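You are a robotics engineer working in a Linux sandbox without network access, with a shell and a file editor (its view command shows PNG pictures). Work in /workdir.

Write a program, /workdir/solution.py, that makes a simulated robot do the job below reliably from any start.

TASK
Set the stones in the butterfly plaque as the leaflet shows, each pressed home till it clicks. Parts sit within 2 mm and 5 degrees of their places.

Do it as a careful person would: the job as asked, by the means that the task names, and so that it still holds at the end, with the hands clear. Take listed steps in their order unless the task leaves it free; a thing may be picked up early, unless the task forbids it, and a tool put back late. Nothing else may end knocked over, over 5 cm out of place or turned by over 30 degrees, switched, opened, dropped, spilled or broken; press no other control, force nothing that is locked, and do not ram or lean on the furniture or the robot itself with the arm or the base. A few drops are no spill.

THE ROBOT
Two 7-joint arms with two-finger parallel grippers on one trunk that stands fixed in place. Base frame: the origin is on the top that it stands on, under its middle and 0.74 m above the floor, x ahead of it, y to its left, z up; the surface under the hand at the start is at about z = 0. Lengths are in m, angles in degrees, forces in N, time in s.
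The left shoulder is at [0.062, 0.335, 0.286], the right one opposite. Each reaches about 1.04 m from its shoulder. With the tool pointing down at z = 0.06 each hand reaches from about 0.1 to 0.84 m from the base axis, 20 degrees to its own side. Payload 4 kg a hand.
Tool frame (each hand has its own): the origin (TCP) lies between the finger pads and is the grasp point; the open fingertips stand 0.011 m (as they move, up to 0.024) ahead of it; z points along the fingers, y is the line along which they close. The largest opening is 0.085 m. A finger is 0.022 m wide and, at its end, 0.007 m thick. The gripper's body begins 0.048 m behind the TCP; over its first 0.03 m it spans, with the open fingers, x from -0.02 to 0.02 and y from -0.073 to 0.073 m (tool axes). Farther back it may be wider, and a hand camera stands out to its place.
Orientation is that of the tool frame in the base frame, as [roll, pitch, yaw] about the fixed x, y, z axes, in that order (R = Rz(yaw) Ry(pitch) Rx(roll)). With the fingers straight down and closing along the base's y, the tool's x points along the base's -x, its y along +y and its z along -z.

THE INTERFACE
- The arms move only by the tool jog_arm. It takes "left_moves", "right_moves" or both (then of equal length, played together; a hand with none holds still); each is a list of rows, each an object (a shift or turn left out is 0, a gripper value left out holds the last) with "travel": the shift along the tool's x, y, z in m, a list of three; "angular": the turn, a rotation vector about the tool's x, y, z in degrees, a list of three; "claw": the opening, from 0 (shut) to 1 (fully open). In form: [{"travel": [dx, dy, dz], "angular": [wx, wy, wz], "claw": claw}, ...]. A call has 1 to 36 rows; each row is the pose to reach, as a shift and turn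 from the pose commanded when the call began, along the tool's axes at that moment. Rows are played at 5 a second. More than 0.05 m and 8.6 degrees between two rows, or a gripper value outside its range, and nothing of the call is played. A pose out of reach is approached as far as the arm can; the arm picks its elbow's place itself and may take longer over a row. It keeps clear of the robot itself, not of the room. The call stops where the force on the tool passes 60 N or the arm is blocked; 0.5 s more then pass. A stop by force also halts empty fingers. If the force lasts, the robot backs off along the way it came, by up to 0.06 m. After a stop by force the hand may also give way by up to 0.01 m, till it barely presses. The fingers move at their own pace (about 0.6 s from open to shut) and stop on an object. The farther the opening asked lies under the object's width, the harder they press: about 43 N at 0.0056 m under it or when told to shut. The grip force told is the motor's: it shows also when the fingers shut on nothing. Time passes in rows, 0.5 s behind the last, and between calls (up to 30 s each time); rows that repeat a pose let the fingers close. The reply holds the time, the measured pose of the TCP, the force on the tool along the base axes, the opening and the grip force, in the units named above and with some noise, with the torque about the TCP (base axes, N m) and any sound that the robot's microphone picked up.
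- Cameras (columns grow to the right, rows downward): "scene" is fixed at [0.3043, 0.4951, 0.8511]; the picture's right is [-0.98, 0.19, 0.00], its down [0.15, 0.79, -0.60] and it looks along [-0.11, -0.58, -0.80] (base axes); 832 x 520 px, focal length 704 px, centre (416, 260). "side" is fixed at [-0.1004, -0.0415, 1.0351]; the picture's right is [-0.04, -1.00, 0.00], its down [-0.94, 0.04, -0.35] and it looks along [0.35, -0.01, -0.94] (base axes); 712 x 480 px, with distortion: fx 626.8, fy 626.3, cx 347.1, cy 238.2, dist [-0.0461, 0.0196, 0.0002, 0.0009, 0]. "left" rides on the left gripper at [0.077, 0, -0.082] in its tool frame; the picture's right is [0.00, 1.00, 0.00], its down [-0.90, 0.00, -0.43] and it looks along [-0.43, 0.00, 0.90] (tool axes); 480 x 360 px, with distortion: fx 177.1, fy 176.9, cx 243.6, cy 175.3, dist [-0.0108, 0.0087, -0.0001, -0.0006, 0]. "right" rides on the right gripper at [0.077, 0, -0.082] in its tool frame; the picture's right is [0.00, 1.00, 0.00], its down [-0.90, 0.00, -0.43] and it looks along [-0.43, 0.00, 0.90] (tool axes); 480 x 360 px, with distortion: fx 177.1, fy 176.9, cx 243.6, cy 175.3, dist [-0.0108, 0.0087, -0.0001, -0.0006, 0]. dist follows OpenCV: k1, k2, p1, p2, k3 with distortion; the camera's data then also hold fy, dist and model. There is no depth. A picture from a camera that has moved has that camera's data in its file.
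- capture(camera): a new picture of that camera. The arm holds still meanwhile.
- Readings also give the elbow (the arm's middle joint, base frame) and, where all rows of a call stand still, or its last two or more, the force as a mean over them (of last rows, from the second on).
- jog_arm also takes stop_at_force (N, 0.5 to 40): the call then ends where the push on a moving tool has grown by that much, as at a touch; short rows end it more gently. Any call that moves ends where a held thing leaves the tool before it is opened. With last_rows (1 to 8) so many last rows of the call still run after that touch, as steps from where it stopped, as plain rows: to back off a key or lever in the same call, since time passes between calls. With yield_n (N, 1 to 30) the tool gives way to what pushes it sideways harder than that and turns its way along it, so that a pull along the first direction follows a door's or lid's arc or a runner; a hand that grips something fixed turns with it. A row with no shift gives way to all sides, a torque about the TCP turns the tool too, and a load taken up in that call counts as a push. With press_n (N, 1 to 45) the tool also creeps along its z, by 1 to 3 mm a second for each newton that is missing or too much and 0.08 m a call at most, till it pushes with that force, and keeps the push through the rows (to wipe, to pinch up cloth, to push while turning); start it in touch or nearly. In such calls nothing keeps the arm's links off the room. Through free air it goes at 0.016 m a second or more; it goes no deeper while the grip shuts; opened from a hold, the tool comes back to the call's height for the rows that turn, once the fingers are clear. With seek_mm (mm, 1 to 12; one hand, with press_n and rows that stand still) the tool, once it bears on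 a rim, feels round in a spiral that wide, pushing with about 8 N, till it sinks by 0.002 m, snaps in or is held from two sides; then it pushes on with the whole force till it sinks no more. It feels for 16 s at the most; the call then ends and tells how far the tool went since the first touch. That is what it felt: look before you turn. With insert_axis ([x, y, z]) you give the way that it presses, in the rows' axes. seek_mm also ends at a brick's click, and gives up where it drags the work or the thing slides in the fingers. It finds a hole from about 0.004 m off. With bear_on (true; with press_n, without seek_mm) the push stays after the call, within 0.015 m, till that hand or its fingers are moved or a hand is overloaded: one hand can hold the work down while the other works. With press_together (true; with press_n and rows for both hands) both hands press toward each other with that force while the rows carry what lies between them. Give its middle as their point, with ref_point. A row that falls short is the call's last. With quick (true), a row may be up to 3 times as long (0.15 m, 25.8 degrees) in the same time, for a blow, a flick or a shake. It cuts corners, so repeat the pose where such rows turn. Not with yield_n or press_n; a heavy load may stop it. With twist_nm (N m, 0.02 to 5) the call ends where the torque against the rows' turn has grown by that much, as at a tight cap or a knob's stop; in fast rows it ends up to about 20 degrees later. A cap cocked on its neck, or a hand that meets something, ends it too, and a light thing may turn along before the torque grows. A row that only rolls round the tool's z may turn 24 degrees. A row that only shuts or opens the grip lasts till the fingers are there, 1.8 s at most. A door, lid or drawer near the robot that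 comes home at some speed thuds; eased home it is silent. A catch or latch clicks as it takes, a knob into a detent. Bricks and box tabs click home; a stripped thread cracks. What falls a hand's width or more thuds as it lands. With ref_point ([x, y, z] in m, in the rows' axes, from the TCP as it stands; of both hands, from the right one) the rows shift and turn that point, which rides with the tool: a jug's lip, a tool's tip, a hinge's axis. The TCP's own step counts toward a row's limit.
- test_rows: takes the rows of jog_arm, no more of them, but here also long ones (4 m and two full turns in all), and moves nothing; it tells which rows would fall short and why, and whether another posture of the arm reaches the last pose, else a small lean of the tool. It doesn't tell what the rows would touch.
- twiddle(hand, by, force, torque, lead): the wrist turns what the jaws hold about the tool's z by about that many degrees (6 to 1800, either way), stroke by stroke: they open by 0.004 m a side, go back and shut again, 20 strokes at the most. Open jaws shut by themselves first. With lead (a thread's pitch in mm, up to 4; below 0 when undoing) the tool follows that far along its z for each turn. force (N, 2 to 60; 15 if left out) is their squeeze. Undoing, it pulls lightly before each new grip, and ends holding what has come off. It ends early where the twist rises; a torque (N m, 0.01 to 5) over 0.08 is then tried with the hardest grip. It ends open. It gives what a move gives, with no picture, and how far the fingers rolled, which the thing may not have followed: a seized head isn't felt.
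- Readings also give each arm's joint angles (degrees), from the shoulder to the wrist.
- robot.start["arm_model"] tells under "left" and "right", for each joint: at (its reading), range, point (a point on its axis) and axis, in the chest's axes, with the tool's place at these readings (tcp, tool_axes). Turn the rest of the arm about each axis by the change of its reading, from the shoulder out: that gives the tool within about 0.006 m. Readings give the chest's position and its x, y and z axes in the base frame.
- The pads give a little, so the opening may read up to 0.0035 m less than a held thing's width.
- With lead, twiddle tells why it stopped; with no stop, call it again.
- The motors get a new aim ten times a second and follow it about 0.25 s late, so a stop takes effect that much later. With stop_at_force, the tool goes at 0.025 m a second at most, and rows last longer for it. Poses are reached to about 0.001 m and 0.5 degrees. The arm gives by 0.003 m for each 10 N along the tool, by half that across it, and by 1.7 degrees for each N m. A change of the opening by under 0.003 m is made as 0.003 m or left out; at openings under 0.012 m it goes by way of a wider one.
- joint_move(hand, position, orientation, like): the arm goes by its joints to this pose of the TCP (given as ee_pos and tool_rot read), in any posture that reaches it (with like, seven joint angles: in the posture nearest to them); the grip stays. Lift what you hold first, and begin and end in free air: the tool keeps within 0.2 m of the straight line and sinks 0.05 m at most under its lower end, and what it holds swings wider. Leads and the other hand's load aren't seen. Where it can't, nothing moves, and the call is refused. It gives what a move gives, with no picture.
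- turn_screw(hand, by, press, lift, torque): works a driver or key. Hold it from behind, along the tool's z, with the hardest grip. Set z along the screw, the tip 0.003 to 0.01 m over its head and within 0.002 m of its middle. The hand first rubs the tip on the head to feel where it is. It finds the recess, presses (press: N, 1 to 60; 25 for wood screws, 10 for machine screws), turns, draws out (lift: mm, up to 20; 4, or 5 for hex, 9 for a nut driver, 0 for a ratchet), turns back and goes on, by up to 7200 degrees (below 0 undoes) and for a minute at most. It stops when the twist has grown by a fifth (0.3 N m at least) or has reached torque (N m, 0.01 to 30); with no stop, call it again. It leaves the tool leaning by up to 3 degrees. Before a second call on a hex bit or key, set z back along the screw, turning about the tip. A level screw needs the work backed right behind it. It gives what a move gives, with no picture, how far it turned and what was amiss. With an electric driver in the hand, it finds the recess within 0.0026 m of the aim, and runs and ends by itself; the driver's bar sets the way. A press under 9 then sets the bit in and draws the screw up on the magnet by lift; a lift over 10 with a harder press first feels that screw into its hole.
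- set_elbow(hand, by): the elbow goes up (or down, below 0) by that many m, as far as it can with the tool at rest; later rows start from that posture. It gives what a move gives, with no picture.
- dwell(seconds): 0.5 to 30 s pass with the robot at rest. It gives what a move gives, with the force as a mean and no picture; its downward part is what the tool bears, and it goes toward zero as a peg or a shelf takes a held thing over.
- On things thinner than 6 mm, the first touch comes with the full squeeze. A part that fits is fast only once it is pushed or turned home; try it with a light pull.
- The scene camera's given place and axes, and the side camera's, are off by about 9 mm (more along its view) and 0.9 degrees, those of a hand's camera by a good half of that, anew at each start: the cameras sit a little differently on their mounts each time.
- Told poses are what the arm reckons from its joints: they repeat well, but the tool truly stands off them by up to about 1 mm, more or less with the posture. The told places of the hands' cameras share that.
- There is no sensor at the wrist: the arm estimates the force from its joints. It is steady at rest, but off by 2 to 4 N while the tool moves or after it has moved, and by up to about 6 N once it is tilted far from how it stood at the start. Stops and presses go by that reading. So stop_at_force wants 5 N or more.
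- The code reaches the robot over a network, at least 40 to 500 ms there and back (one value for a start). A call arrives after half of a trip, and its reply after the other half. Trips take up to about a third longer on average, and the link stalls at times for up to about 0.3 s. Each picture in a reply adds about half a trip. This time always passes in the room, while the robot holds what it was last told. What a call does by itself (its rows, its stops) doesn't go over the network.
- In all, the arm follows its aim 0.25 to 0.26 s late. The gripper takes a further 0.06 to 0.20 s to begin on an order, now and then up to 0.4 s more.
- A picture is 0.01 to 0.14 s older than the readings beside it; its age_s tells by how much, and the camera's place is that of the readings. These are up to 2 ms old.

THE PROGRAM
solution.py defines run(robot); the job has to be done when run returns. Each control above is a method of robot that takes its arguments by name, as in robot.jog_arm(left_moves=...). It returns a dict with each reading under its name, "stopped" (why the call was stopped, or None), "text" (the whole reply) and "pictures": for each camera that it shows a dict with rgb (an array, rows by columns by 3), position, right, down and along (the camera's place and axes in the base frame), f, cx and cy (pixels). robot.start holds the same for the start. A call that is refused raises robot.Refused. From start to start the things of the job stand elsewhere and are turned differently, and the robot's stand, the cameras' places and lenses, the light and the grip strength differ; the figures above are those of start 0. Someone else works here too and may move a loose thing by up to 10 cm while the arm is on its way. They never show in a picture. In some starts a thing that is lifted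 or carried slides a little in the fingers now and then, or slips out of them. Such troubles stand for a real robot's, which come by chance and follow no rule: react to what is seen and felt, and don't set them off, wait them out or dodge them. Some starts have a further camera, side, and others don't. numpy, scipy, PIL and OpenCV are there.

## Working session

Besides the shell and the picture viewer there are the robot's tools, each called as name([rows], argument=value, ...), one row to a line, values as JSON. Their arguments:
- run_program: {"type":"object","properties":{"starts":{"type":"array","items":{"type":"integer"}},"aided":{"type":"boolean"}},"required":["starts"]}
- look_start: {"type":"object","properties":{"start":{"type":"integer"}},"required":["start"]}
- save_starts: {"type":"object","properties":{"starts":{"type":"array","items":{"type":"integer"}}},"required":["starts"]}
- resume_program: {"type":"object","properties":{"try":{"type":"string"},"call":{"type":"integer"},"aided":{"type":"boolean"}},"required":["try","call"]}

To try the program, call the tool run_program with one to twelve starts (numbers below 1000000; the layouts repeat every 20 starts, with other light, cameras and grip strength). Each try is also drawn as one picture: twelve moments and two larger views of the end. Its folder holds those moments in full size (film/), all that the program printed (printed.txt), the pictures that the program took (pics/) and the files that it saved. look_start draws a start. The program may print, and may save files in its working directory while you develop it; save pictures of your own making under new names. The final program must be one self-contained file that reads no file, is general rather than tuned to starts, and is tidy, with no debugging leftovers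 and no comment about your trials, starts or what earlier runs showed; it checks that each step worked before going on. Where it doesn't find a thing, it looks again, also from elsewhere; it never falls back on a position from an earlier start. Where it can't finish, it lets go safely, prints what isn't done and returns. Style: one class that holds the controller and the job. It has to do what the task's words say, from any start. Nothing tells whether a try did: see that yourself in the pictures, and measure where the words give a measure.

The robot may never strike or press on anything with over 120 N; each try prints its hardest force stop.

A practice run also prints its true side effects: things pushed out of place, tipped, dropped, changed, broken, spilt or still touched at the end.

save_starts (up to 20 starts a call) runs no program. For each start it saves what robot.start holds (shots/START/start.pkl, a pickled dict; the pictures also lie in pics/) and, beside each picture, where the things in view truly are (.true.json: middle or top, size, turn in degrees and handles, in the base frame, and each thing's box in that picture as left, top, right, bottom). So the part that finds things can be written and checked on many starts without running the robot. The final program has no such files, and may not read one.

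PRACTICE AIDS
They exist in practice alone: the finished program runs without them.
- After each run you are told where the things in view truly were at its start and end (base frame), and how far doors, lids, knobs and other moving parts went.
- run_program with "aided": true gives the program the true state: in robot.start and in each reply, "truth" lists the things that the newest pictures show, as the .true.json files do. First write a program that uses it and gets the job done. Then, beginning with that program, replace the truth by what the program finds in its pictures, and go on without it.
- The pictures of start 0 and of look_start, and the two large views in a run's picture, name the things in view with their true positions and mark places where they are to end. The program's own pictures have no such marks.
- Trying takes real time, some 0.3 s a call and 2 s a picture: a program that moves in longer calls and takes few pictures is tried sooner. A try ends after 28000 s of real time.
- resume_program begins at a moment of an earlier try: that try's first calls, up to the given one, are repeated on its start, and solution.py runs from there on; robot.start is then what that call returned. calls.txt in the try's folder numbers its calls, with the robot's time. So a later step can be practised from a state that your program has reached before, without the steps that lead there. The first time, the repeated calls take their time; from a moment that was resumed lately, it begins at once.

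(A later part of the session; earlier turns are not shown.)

View /workdir/start0/pics/000_side.png

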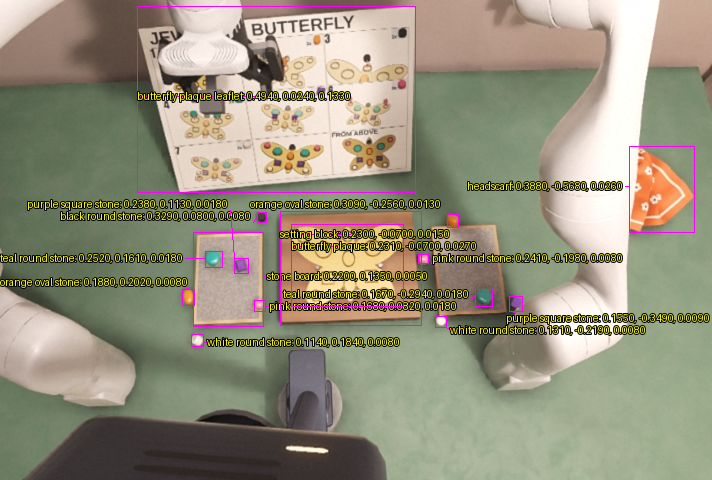

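```bash
cd /workdir && ls -la . src dev && cat build.sh && wc -l src/*.py
```

```text
.:
total 84
drwxr-xr-x  9 agent agent  4096 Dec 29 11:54 .
drwxr-xr-x 22 root  root   4096 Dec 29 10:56 ..
drwxr-xr-x  2 agent agent  4096 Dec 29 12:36 __pycache__
-rwxr-xr-x  1 agent agent   110 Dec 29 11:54 build.sh
drwxr-xr-x  2 agent agent  4096 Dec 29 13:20 dev
drwxr-xr-x  2 agent agent  4096 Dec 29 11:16 pics
drwxr-xr-x 21 agent agent  4096 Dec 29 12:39 runs
drwxr-xr-x 22 agent agent  4096 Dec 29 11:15 shots
-rw-r--r--  1 agent agent 33320 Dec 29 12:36 solution.py
drwxr-xr-x  2 agent agent  4096 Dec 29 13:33 src
drwxr-xr-x  3 agent agent  4096 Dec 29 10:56 start0
-rw-r--r--  1 agent agent   532 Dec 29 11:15 truth.py

dev:
total 441520
drwxr-xr-x 2 agent agent      4096 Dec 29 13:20 .
drwxr-xr-x 9 agent agent      4096 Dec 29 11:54 ..
-rw-r--r-- 1 agent agent      2402 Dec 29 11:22 base.py
-rw-r--r-- 1 agent agent       957 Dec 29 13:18 cal20.pkl
-rw-r--r-- 1 agent agent       957 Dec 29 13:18 cal21.pkl
-rw-r--r-- 1 agent agent       957 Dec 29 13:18 cal22.pkl
-rw-r--r-- 1 agent agent       957 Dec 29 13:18 cal23.pkl
-rw-r--r-- 1 agent agent       798 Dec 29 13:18 cal24.pkl
-rw-r--r-- 1 agent agent       957 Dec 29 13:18 cal25.pkl
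-rw-r--r-- 1 agent agent       957 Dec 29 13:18 cal26.pkl
-rw-r--r-- 1 agent agent       957 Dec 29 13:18 cal27.pkl
-rw-r--r-- 1 agent agent       957 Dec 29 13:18 cal28.pkl
-rw-r--r-- 1 agent agent       957 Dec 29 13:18 cal29.pkl
-rw-r--r-- 1 agent agent      1051 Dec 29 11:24 cam.py
-rw-r--r-- 1 agent agent      2693 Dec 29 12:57 chroma.py
-rw-r--r-- 1 agent agent      3347 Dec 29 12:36 collect.py
-rw-r--r-- 1 agent agent      2690 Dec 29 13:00 data.py
-rw-r--r-- 1 agent agent       970 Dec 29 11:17 e1.py
-rw-r--r-- 1 agent agent      1990 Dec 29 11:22 e2.py
-rw-r--r-- 1 agent agent      1282 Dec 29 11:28 e3.py
-rw-r--r-- 1 agent agent      2486 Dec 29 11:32 e4.py
-rw-r--r-- 1 agent agent      1410 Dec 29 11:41 e5.py
-rw-r--r-- 1 agent agent      2113 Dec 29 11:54 fake.py
-rw-r--r-- 1 agent agent      2220 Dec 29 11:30 fit2.py
-rw-r--r-- 1 agent agent      1765 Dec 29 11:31 fit3.py
-rw-r--r-- 1 agent agent      4482 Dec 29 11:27 fitplaque.py
-rw-r--r-- 1 agent agent       521 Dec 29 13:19 mk_st.py
-rw-r--r-- 1 agent agent       566 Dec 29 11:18 mont.py
-rw-r--r-- 1 agent agent      1289 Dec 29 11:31 plq.pkl
-rw-r--r-- 1 agent agent       366 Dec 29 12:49 show.py
-rw-r--r-- 1 agent agent       866 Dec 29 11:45 stats.py
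-rw-r--r-- 1 agent agent 451946839 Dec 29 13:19 stones.pkl
-rw-r--r-- 1 agent agent      1784 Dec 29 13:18 t_cal.py
-rw-r--r-- 1 agent agent      1595 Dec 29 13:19 t_fit.py
-rw-r--r-- 1 agent agent      1496 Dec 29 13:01 t_prof.py
-rw-r--r-- 1 agent agent      1345 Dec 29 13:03 t_prof2.py
-rw-r--r-- 1 agent agent       340 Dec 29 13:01 t_show.py
-rw-r--r-- 1 agent agent      1073 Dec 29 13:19 t_spot.py
-rw-r--r-- 1 agent agent      1342 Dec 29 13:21 t_spot2.py
-rw-r--r-- 1 agent agent       639 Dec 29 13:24 t_tune.py

src:
total 72
drwxr-xr-x 2 agent agent  4096 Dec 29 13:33 .
drwxr-xr-x 9 agent agent  4096 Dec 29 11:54 ..
-rw-r--r-- 1 agent agent  2625 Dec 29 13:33 a_head.py
-rw-r--r-- 1 agent agent  8635 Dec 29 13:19 b_geo.py
-rw-r--r-- 1 agent agent 12252 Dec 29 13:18 c_see.py
-rw-r--r-- 1 agent agent 13307 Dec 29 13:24 c_stones.py
-rw-r--r-- 1 agent agent 13290 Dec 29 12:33 d_move.py
-rw-r--r-- 1 agent agent  3129 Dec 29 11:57 e_look.py
#!/bin/sh
cd /workdir; cat src/[a-y]_*.py ${1:-src/z_run.py} > solution.py; python3 -m py_compile solution.py
   54 src/a_head.py
  196 src/b_geo.py
  248 src/c_see.py
  233 src/c_stones.py
  257 src/d_move.py
   54 src/e_look.py
 1042 total
```

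```bash
cd /workdir && cat src/a_head.py src/b_geo.py
```

```text
"""Sets the eleven stones in the butterfly plaque, in the order of the leaflet.

The hand cameras are calibrated on the plaque's outline.  Each stone is measured
from several sides, stood upright if it lies otherwise, and pressed into its
setting till it clicks.  Lengths are in metres, poses are 4 x 4 matrices in the
base frame, and a stone's z axis points from its flat base to its dome.
"""
from itertools import product
from types import SimpleNamespace as Record

import cv2
import numpy as np
from scipy import ndimage
from scipy.spatial.transform import Rotation

MM = 0.001
X, Y, Z = np.eye(3)
HANDS = {"left": 1, "right": -1}

# The robot.
WIDEST = 0.085
PAD_HALF = 0.011
UPPER_ARM, FOREARM, WRIST_TO_TCP = 0.4208, 0.3143, 0.3095
CAMERA_MOUNT = np.array([0.0769, 0.0, -0.0818])
CAMERA_TILT = 25.46
HAND_BALLS = np.array(
    [[0, y, -0.074, 0.030] for y in (-0.024, 0, 0.024)]
    + [[0.085, 0, -0.097, 0.031], [0.055, 0, -0.105, 0.028], [-0.038, 0, -0.097, 0.028]]
    + [[0.062, y, -0.148, 0.030] for y in (-0.028, 0, 0.028)]
    + [[0, 0, z, 0.052] for z in (-0.122, -0.16, -0.2, -0.24, -0.275)]
    + [[0, 0, -WRIST_TO_TCP, 0.068]])

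# The work.  The plaque's x axis points to the butterfly's head.
BLOCK_HALF, BLOCK_TOP = np.array([0.095, 0.115]), 0.024
BOARD_HALF, BOARD_TOP = np.array([0.080, 0.0575]), 0.010
PLAQUE_HALF, PLAQUE_TOP, RIM_TOP = np.array([0.070, 0.096]), 0.026, 0.0305
PLAQUE_OVALS = [(32.0, 50.2, 51.77, 28.98, 54.85), (32.0, -50.2, 51.77, 28.98, -54.85),
                (-32.41, 38.11, 45.83, 25.07, 137.81), (-32.41, -38.11, 45.83, 25.07, -137.81),
                (0.0, 0.0, 65.24, 14.75, 0.0)]
LEAFLET_HALF, LEAFLET_LEAN = 0.21, 19
STEPS = [("orange", 9, 0), ("orange", -37, 0), ("black", 49, 0), ("teal", 26, 42), ("teal", 26, -42),
         ("purple", -24, 36), ("purple", -24, -36), ("pink", 50, 76), ("pink", 50, -76),
         ("white", -54, 56), ("white", -54, -56)]
STONE_HEIGHT = 0.016
STONE_HALF = {kind: np.array(half) * MM for kind, half in dict(
    orange=(13, 9), black=(8, 8), teal=(13, 13), purple=(9, 9), pink=(8, 8), white=(8, 8)).items()}
DOMED = 11.5, [(0.93, 13.3), (0.72, 14.8), (0.4, 15.7)]
FACETED = 11.5, [(0.775, 13.75), (0.55, 16.0)]

# The pictures.  Tints are logarithms of red and of blue over green, and of the brightness, less the mat's.
GREY = np.array([0.21, 0.09])
STONE_HUES = dict(teal=(180, 0.28), purple=(62, 0.12), pink=(19, 0.15), orange=(-58, 0.36))
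PATCH, GRAIN = 96, MM / 3
T = dict(cw=1.0, sm=0.7, g0=0.06, pw=14, gain=1.6, pol=0.2, e0=0.2, e1=0.3, str=0.0, cr=0.7, b1=0.7, b2=0.45, prop=0.03, nt=8, zp=0.03, zb=0.0, sh=1.0, shd=2.2, log=10)


# ---------------------------------------------------------------- poses and solids

def length(vectors):
    return np.linalg.norm(vectors, axis=-1)


def unit(vectors):
    return vectors / (length(vectors)[..., None] + 1e-12)


def turn(vectors):
    """Rotation matrices of rotation vectors given in radians."""
    vectors = np.asarray(vectors, float)
    angle = length(vectors)[..., None, None] / np.pi
    cross = np.cross(np.eye(3), vectors[..., None, :])
    return np.eye(3) + np.sinc(angle) * cross + 0.5 * np.sinc(angle / 2) ** 2 * (cross @ cross)


def about(axis, degrees):
    return turn(np.multiply.outer(np.radians(degrees), axis))


def turn_vector(rotations):
    return Rotation.from_matrix(rotations).as_rotvec()


def pose(place=(0, 0, 0), rotation=np.eye(3)):
    result = np.zeros(np.broadcast_shapes(np.shape(place)[:-1], np.shape(rotation)[:-2]) + (4, 4))
    result[..., :3, :3], result[..., :3, 3], result[..., 3, 3] = rotation, place, 1
    return result


def shifted(poses, shift):
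    return pose(poses[..., :3, 3] + shift, poses[..., :3, :3])


def placed(poses, points):
    """Points given in the frames of the poses, in the base frame."""
    return points @ np.swapaxes(poses[..., :3, :3], -1, -2) + poses[..., None, :3, 3]


def between(start, goal, shares):
    """Poses on the straight way from start to goal."""
    swing = turn_vector(start[:3, :3].T @ goal[:3, :3])
    return pose(start[:3, 3] + np.outer(shares, goal[:3, 3] - start[:3, 3]),
                start[:3, :3] @ turn(np.outer(shares, swing)))


def apart(start, goal):
    """The distance and the angle, in degrees, between two poses."""
    return (length(goal[:3, 3] - start[:3, 3]),
            np.degrees(length(turn_vector(start[:3, :3].T @ goal[:3, :3]))))


def downward(heading, lean=0):
    """The tool pointing down, its camera toward the heading and raised by the lean."""
    return about(Z, heading) @ np.diag([1.0, -1.0, -1.0]) @ about(Y, lean)


def solid(frame, half, rounding=0.0):
    """A box whose edges along z are rounded."""
    return Record(inverse=np.linalg.inv(frame), half=np.asarray(half, float), rounding=rounding)


def slab(frame, half, top):
    """A box that stands on the table under the frame."""
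    return solid(pose([*frame[:2, 3], 0], frame[:3, :3]), [*half, top])


def distance_to(body, points):
    """Signed distances from the points to a solid."""
    beyond = np.abs(points @ body.inverse[:3, :3].T + body.inverse[:3, 3]) - body.half
    a, b, c = beyond[..., 0] + body.rounding, beyond[..., 1] + body.rounding, beyond[..., 2]
    side = np.hypot(a.clip(0), b.clip(0)) + np.maximum(a, b).clip(None, 0) - body.rounding
    return np.hypot(side.clip(0), c.clip(0)) + np.maximum(side, c).clip(None, 0)


def stone_solid(stone):
    half = STONE_HALF[stone.kind]
    return solid(stone.pose, [*half, STONE_HEIGHT / 2], 0 if stone.kind == "purple" else half[1])


# ---------------------------------------------------------------- the arms

def arm_model(start, hand):
    model = start["arm_model"][hand]
    chest = pose(start["chest position"], np.array(start["chest axes"]).T)
    tool = pose(model["tcp"], Rotation.from_matrix(np.array(model["tool_axes"]).T).as_matrix())
    return Record(side=HANDS[hand], at=np.radians(model["at"]), limits=np.radians(model["range"]).T,
                  points=placed(chest, np.array(model["point"])), tool=chest @ tool,
                  axes=unit(np.array(model["axis"]) @ chest[:3, :3].T))


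def forward(arm, joints):
    """Tool poses, joint points and joint axes for rows of joint angles."""
    turns = turn((joints - arm.at)[..., None] * arm.axes)
    links = pose(arm.points - (turns @ arm.points[..., None])[..., 0], turns)
    for i in range(1, 7):
        links[:, i] = links[:, i - 1] @ links[:, i]
    points = (links[..., :3, :3] @ arm.points[..., None])[..., 0] + links[..., :3, 3]
    return links[:, 6] @ arm.tool, points, (links[..., :3, :3] @ arm.axes[..., None])[..., 0]


def follow(arm, joints, goals, rounds=3):
    """The least joint motion toward the goals, as the arm makes it, and where it got there."""
    for _ in range(rounds):
        tool, points, axes = forward(arm, joints)
        error = np.c_[goals[:, :3, 3] - tool[:, :3, 3],
                      turn_vector(goals[:, :3, :3] @ np.swapaxes(tool[:, :3, :3], 1, 2))]
        rates = np.concatenate([np.cross(axes, tool[:, None, :3, 3] - points), axes], axis=2)
        gram = np.swapaxes(rates, 1, 2) @ rates + 1e-5 * np.eye(6)
        joints = joints + (rates @ np.linalg.solve(gram, error[..., None]))[..., 0]
    return joints, length(error) < 0.002


def in_range(arm, joints, margin):
    low, high = arm.limits
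    return np.all((joints > low + np.radians(margin)) & (joints < high - np.radians(margin)), axis=-1)


def is_handy(arm, joints):
    """Whether the arm can move every way from there: off its limits and with a bent wrist."""
    return in_range(arm, joints, 6) & (np.abs(joints[..., 5]) > np.radians(18))


def postures(arm, goals, swivels=(0, -40, 40)):
    """Elbow-up joint angles that reach the goals, with the index of the goal for each."""
    index = np.repeat(np.arange(len(goals)), 2 * len(swivels))
    swivel, flip = np.tile(np.array(list(product(np.radians(swivels), (1, -1)))), (len(goals), 1)).T
    goals = goals[index]
    x, y, z = (goals[:, :3, 3] - WRIST_TO_TCP * goals[:, :3, 2] - arm.points[1]).T
    bend = np.arccos(np.clip((x * x + y * y + z * z - UPPER_ARM ** 2 - FOREARM ** 2)
                             / (2 * UPPER_ARM * FOREARM), -1, 1))
    out, aside = FOREARM * np.sin(bend) * [np.cos(swivel), np.sin(swivel)]
    ahead = np.sqrt((x * x + y * y - aside ** 2).clip(0))
    joints = np.zeros((len(goals), 7))
    joints[:, 0] = np.arctan2(aside, ahead) - np.arctan2(arm.side * y, x)
    joints[:, 1] = np.arctan2(ahead, z) - np.arctan2(out, UPPER_ARM + FOREARM * np.cos(bend))
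    joints[:, 2], joints[:, 3] = swivel, bend
    wrist = np.swapaxes(forward(arm, joints)[0][:, :3, :3], 1, 2) @ goals[:, :3, :3]
    joints[:, 4] = arm.side * np.arctan2(-flip * wrist[:, 1, 2], -flip * wrist[:, 0, 2])
    joints[:, 5] = flip * np.arccos(wrist[:, 2, 2].clip(-1, 1))
    joints[:, 6] = arm.side * np.arctan2(-flip * wrist[:, 2, 1], flip * wrist[:, 2, 0])
    keep = in_range(arm, joints, 6) & (np.abs(joints[:, [0, 4]]).max(axis=1) < np.radians(140))
    if not keep.any():
        return joints[keep], index[keep]
    joints, reached = follow(arm, joints[keep], goals[keep])
    reached &= is_handy(arm, joints)
    return joints[reached], index[keep][reached]


def slide(arm, joints, goal):
    """The joint angles along a straight jog to the goal, or None if the arm can't follow it."""
    start = forward(arm, joints[None])[0][0]
    distance, angle = apart(start, goal)
    path = [joints]
    for step in between(start, goal, np.linspace(0, 1, 2 + int(max(distance / 0.015, angle / 4))))[1:]:
        after, reached = follow(arm, path[-1][None], step[None])
        smooth = np.abs(after - path[-1]).max() < 0.2 and abs(after[0, 5]) > np.radians(12)
        if not (reached[0] and smooth and in_range(arm, after[0], 3)):
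            return None
        path.append(after[0])


def joint_path(first, last):
    return np.linspace(first, last, 2 + int(np.abs(last - first).max() / 0.03))


def roomy(room, margin):
    """Where a path keeps the margin or, having begun with less, doesn't lose what it has."""
    return room >= np.minimum(margin, np.maximum.accumulate(room) - 0.002)


def tip_reach(opening):
    """How far the fingertips stand ahead of the TCP."""
    return np.sqrt(0.0575 ** 2 - (opening / 2 - 0.0057) ** 2) - 0.033


def hand_balls(opening):
    """Balls (x, y, z, radius) that cover the hand, in the tool frame."""
    pad = [(x, y, -z, 0) for x, y, z in product(np.linspace(-11, 11, 5), (0, 7.5), (0, 8, 16))]
    links = [(x, 7, -27, 8) for x in (-6, 6)] + [(x, 12, -42, 12) for x in (-5, 5)] + [(0, 15, -59, 21)]
    finger = np.array(pad + links) * MM + [0, opening / 2, tip_reach(opening), 0]
    finger = np.vstack([finger, [0, 0.040 + opening / 4, -0.066, 0.020]])
    return np.vstack([finger, finger * [1, -1, 1, 1], HAND_BALLS])


def link_balls(points):
    """Balls that cover the upper arm and the forearm, for rows of joint points."""
    shoulder, elbow, wrist = points[:, 1, None], points[:, 3, None], points[:, 5, None]
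    share = np.linspace(0, 1, 6)[:, None]
    return (np.concatenate([elbow + 0.45 * share[::-1] * (shoulder - elbow),
                            elbow + 0.85 * share * (wrist - elbow)], axis=1), np.full(12, 0.068))
```

```bash
cd /workdir && cat src/c_see.py
```

```text
# ---------------------------------------------------------------- pictures

def mounted(told, mount):
    """A camera's pose, corrected by the shift and the turn of its mount."""
    return told @ pose(mount[:3], turn(mount[3:]))


def project(view, points, camera=None):
    camera = view.camera if camera is None else camera
    local = (points - camera[:3, 3]) @ camera[:3, :3]
    x, y = np.moveaxis(local[..., :2] / local[..., 2:].clip(0.005), -1, 0).clip(-2.5, 2.5)
    k1, k2, p1, p2, k3 = view.dist
    r = x * x + y * y
    bulge = 1 + r * (k1 + r * (k2 + r * k3))
    return view.centre + view.focal * np.stack([x * bulge + 2 * p1 * x * y + p2 * (r + 2 * x * x),
                                                y * bulge + 2 * p2 * x * y + p1 * (r + 2 * y * y)], -1)


def rays(view, pixels):
    flat = (np.asarray(pixels, float) - view.centre) / view.focal
    flat = cv2.undistortPoints(flat.reshape(-1, 1, 2), np.eye(3), view.dist).reshape(flat.shape)
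    return unit(np.concatenate([flat, np.ones_like(flat[..., :1])], -1)) @ view.camera[:3, :3].T


def on_level(view, pixels, height):
    """Where the rays through the pixels meet a level plane."""
    ways, eye = rays(view, pixels), view.camera[:3, 3]
    return eye + ways * ((height - eye[2]) / ways[..., 2:].clip(None, -0.05))


def sample(image, pixels):
    """The image's values at the pixels, which may lie between its own; zero outside."""
    where = np.moveaxis(pixels, -1, 0)[::-1]
    if image.ndim == 2:
        return ndimage.map_coordinates(image, where, order=1)
    return np.stack([ndimage.map_coordinates(layer, where, order=1) for layer in np.moveaxis(image, -1, 0)], -1)


def free_pixels(view, tool, opening, margin):
    """1 where the picture isn't covered by the camera's own hand."""
    free = np.ones(view.rgb.shape[:2], np.uint8)
    balls = hand_balls(opening)[:-len(HAND_BALLS)]
    centres = placed(tool, balls[:, :3])
    pixels = project(view, centres)
    radii = view.focal[0] * balls[:, 3] / ((centres - view.camera[:3, 3]) @ view.camera[:3, 2])
    ring = about(Z, np.arange(0, 360, 30))[:, :2, 0]
    for finger in np.split(pixels[:, None] + (radii[:, None, None] + margin) * ring, 2):
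        for part in (finger[:32], finger[30:]):
            cv2.fillConvexPoly(free, cv2.convexHull(part.reshape(-1, 2).astype(np.int32)), 0)
    free[305:] = 0
    return free.astype(np.float32)


def in_sight(eyes, points, bodies, skip=0.002):
    """Whether nothing stands between each point and the eye that looks at it."""
    way = points[..., None, :] + (skip + np.arange(0, 0.12, 0.003))[:, None] * unit(eyes - points)[..., None, :]
    clear = np.ones(way.shape[:-2], bool)
    for body in bodies:
        if distance_to(body, points).min() < 0.12:
            clear &= distance_to(body, way).min(axis=-1) > 0
    return clear


def brightness(view):
    return view.rgb[..., 1].astype(np.float32)


def redness(view):
    """Red against green, up to the shade of wood: 0 on the mat, in light and in shade."""
    return 100 * view.tint[..., 0].clip(-0.05, 0.3)


def tints(rgb):
    red, green, blue = np.moveaxis(np.log(rgb.astype(np.float32) + 10), -1, 0)
    return np.stack([red - green, blue - green, (red + green + blue) / 3], -1)


def mat_tint(view, block):
    """The tint of the mat, which covers most of the table before and behind the block."""
    grid = level_grid((0.14, 0.145), 0.005).reshape(-1, 3)
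    points = placed(block, grid[np.abs(grid[:, 0]) > BLOCK_HALF[0] + 0.012])
    pixels = project(view, points)
    seen = (sample(view.free, pixels) > 0.9) & in_sight(view.camera[:3, 3], points, [slab(block, BLOCK_HALF, RIM_TOP)])
    return np.median(sample(tints(view.rgb), pixels[seen]), axis=0)


def level_grid(half, step):
    """Points of a level grid round the origin, rows along x and columns along y."""
    x, y = (step * np.arange(-count, count + 1) for count in np.round(np.divide(half, step)))
    return np.stack(np.broadcast_arrays(x[:, None], y, 0), -1)


def best_fit(residuals, guess, prior, rounds=3):
    """Robust Gauss-Newton: the values that make the residuals, given in their own spread, least."""
    values = np.array(guess, float)
    for _ in range(rounds):
        error = residuals(values)
        slopes = np.stack([(residuals(values + step) - error) * 1e3 for step in np.diag(prior) / 1e3], 1)
        weighted = slopes.T / (1 + error ** 2)
        values -= prior * np.linalg.solve(weighted @ slopes + np.eye(len(values)), weighted @ error + values / prior)
    return values


# ---------------------------------------------------------------- plaque, boards and leaflet

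def oval_frames():
    return [(pose([x * MM, y * MM, 0], about(Z, angle)), np.array([a, b, 1]) * MM)
            for x, y, a, b, angle in PLAQUE_OVALS]


def on_plaque(points, margin=0.0):
    """For each of the plaque's ovals, which of the points, given in its frame, lie on it."""
    return np.array([length((placed(np.linalg.inv(frame), points) / (half + margin))[..., :2]) < 1
                     for frame, half in oval_frames()])


def plaque_outline(eye):
    """Points on the plaque's upper edge, the same for every eye, with the way off the plaque at each."""
    circle = about(Z, np.arange(0, 360, 4))[..., 0]
    points = np.concatenate([placed(frame, circle * half) for frame, half in oval_frames()])
    normals = np.concatenate([unit(circle / half) @ frame[:3, :3].T for frame, half in oval_frames()])
    on_body = np.arange(len(points)) >= 4 * len(circle)
    keep = (on_plaque(points, 0.005).sum(axis=0) == 1) & (~on_body | (points[:, 0] < -0.054))
    return points[keep] + PLAQUE_TOP * Z, normals[keep]


def board_outline(eye):
    """Points where the eye sees a board end against the mat, with the way off the board at each."""
    normals = np.repeat([X, Y, -X, -Y], 25, axis=0)
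    points = (normals + np.tile(np.linspace(-0.92, 0.92, 25), 4)[:, None] * np.cross(Z, normals)) * [*BOARD_HALF, 0]
    points[((eye - points) * normals).sum(axis=1) < 0, 2] = BOARD_TOP
    return points, normals


def plaque_pattern(points):
    """How brightness and redness run over the block and round it."""
    gold, wood = on_plaque(points).any(axis=0), np.all(np.abs(points[..., :2]) < BLOCK_HALF, axis=-1)
    return np.stack([100.0 * gold, np.select([gold, wood], [18, 30], 0)], -1)


def board_pattern(points):
    beyond = (np.abs(points[..., :2]) - BOARD_HALF).max(axis=-1)
    return np.select([beyond < -0.005, beyond < 0], [20, 28], 0)[..., None]


def match_pattern(view, layers, pattern, half, height, angles, blank=None):
    """How well a flat pattern, at its best angle, fits each place of the table; with the frames."""
    grid = level_grid((0.36, 0.66), 0.003) + [0.32, 0, height]
    pixels = project(view, grid)
    level = np.stack([sample(layer(view), pixels) for layer in layers], -1).astype(np.float32)
    seen = (sample(view.free, pixels) > 0.9) & (blank is None or distance_to(blank, grid) > 0.008)
    level[~seen] = np.median(level[seen], axis=0)
    patch = level_grid([length(half)] * 2, 0.003)
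    scores = np.array([cv2.matchTemplate(level, pattern(patch @ about(Z, angle)).astype(np.float32),
                                         cv2.TM_CCOEFF_NORMED) for angle in angles])
    edge = len(patch) // 2
    return scores.max(axis=0), pose(grid[edge:-edge, edge:-edge] * [1, 1, 0], about(Z, angles[scores.argmax(axis=0)]))


def find_edges(view, image, points, normals, radius, bodies):
    """Where the image falls most steeply along the normals near the points, for those that show an edge."""
    pixels = project(view, points)
    across = unit(project(view, points + MM * np.cross(normals, Z)) - pixels) @ [[0, 1], [-1, 0]]
    across *= np.sign(((project(view, points + MM * normals) - pixels) * across).sum(axis=1))[:, None]
    steps = np.arange(-radius - 2, radius + 2.1, 0.25)
    lines = pixels[:, None] + steps[:, None] * across[:, None]
    fall = -4 * ndimage.gaussian_filter1d(sample(image, lines), 3, order=1)[:, 7:-7]
    peak = 1 + fall[:, 1:-1].argmax(axis=1)
    before, top, after = np.take_along_axis(fall, peak[:, None] + [-1, 0, 1], axis=1).T
    offset = steps[peak + 7] + 0.125 * (before - after) / np.minimum(before - 2 * top + after, -1e-6)
    seen = (sample(view.free, lines).min(axis=1) > 0.99) & in_sight(view.camera[:3, 3], points, bodies)
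    found = seen & (top > 2) & (top >= np.maximum(before, after))
    return found, (pixels + offset[:, None] * across)[found], across[found], seen.sum()


def fit_outline(views, layer, outline, frame, radii, bodies=(), mount=None):
    """Lays a flat outline onto its edges in the views; given a mount, that is corrected too.

    Returns the frame, the mount, and how many of the points in sight then lie on an edge.
    """
    values = np.r_[0, 0, 0, 0, [] if mount is None else mount]
    prior = np.array([0.01, 0.01, 0.05, 0.3] + [0.004] * 3 + [0.006] * 3)[:len(values)]

    def moved(values):
        return frame @ pose([*values[:2], 0], turn(values[2] * Z))

    def residuals(values):
        errors = []
        for view, (points, _), (found, pixels, across, _) in zip(views, outlines, edges):
            camera = None if mount is None else mounted(view.told, values[4:])
            errors.append(((project(view, placed(moved(values), points[found]), camera) - pixels) * across).sum(axis=1))
        return (np.concatenate(errors) + values[3]) / (0.2 * radius)

    outlines = [outline((np.linalg.inv(frame) @ view.camera)[:3, 3]) for view in views]
    for radius in radii:
        here = moved(values)
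        edges = [find_edges(view, layer(view), placed(here, points), normals @ here[:3, :3].T, radius, bodies)
                 for view, (points, normals) in zip(views, outlines)]
        values = best_fit(residuals, values, prior)
        for view in views if mount is not None else ():
            view.camera = mounted(view.told, values[4:])
    agreeing = np.sum(np.abs(residuals(values)) < 2)
    return Record(frame=moved(values), mount=values[4:], count=agreeing,
                  share=agreeing / max(1, sum(edge[3] for edge in edges)))


def find_plaque(view):
    scores, frames = match_pattern(view, (brightness, redness), plaque_pattern, BLOCK_HALF * 0.9,
                                   PLAQUE_TOP, np.arange(0, 360, 5))
    fit = fit_outline([view], brightness, plaque_outline, frames.reshape(-1, 4, 4)[scores.argmax()], (4, 3, 2))
    return fit.frame if scores.max() > 0.6 and fit.share > 0.5 else None


def find_boards(views, block):
    """The boards that the first view shows, measured in all the views."""
    body = slab(block, BLOCK_HALF, BLOCK_TOP)
    scores, frames = match_pattern(views[0], (redness,), board_pattern, BOARD_HALF, BOARD_TOP,
                                   np.arange(0, 180, 5), body)
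    boards = []
    while scores.max() > 0.6:
        frame = frames.reshape(-1, 4, 4)[scores.argmax()]
        fit = fit_outline(views, redness, board_outline, frame, (5, 3, 2), [body])
        boards += [fit.frame] * int(fit.share > 0.5 and fit.count > 30)
        scores[length(frames[..., :3, 3] - frame[:3, 3]) < 0.1] = 0
    return boards


def find_leaflet(view, block):
    """The middle of the leaflet's foot, its x axis pointing away from the robot; None if not in sight."""
    grid = level_grid((0.07, 0.45), 0.002) + block[:3, 3] + 0.17 * X
    pixels = project(view, grid)
    tint = sample(view.tint, pixels)
    paper = (length(tint[..., :2] - GREY) < 0.14) & (tint[..., 2] > -0.5) & (sample(view.free, pixels) > 0.9)
    labels, count = ndimage.label(ndimage.binary_opening(ndimage.binary_fill_holes(paper), iterations=2))
    if not count:
        return None
    sheet = labels == 1 + np.bincount(labels.ravel())[1:].argmax()
    front = grid[sheet.argmax(axis=0), np.arange(sheet.shape[1])][sheet.any(axis=0)]
    angles = np.arange(-35, 35.1, 0.5)
    depths = about(Z, angles)[..., 0] @ front.T
    on_foot = np.abs(depths - np.percentile(depths, 25, axis=1, keepdims=True)) < 0.003
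    best = on_foot.sum(axis=1).argmax()
    foot = front[on_foot[best]]
    if len(foot) < 80 or abs(length(foot[-1] - foot[0]) / 2 - LEAFLET_HALF) > 0.03:
        return None
    return pose((foot[0] + foot[-1]) / 2, about(Z, angles[best]))
```

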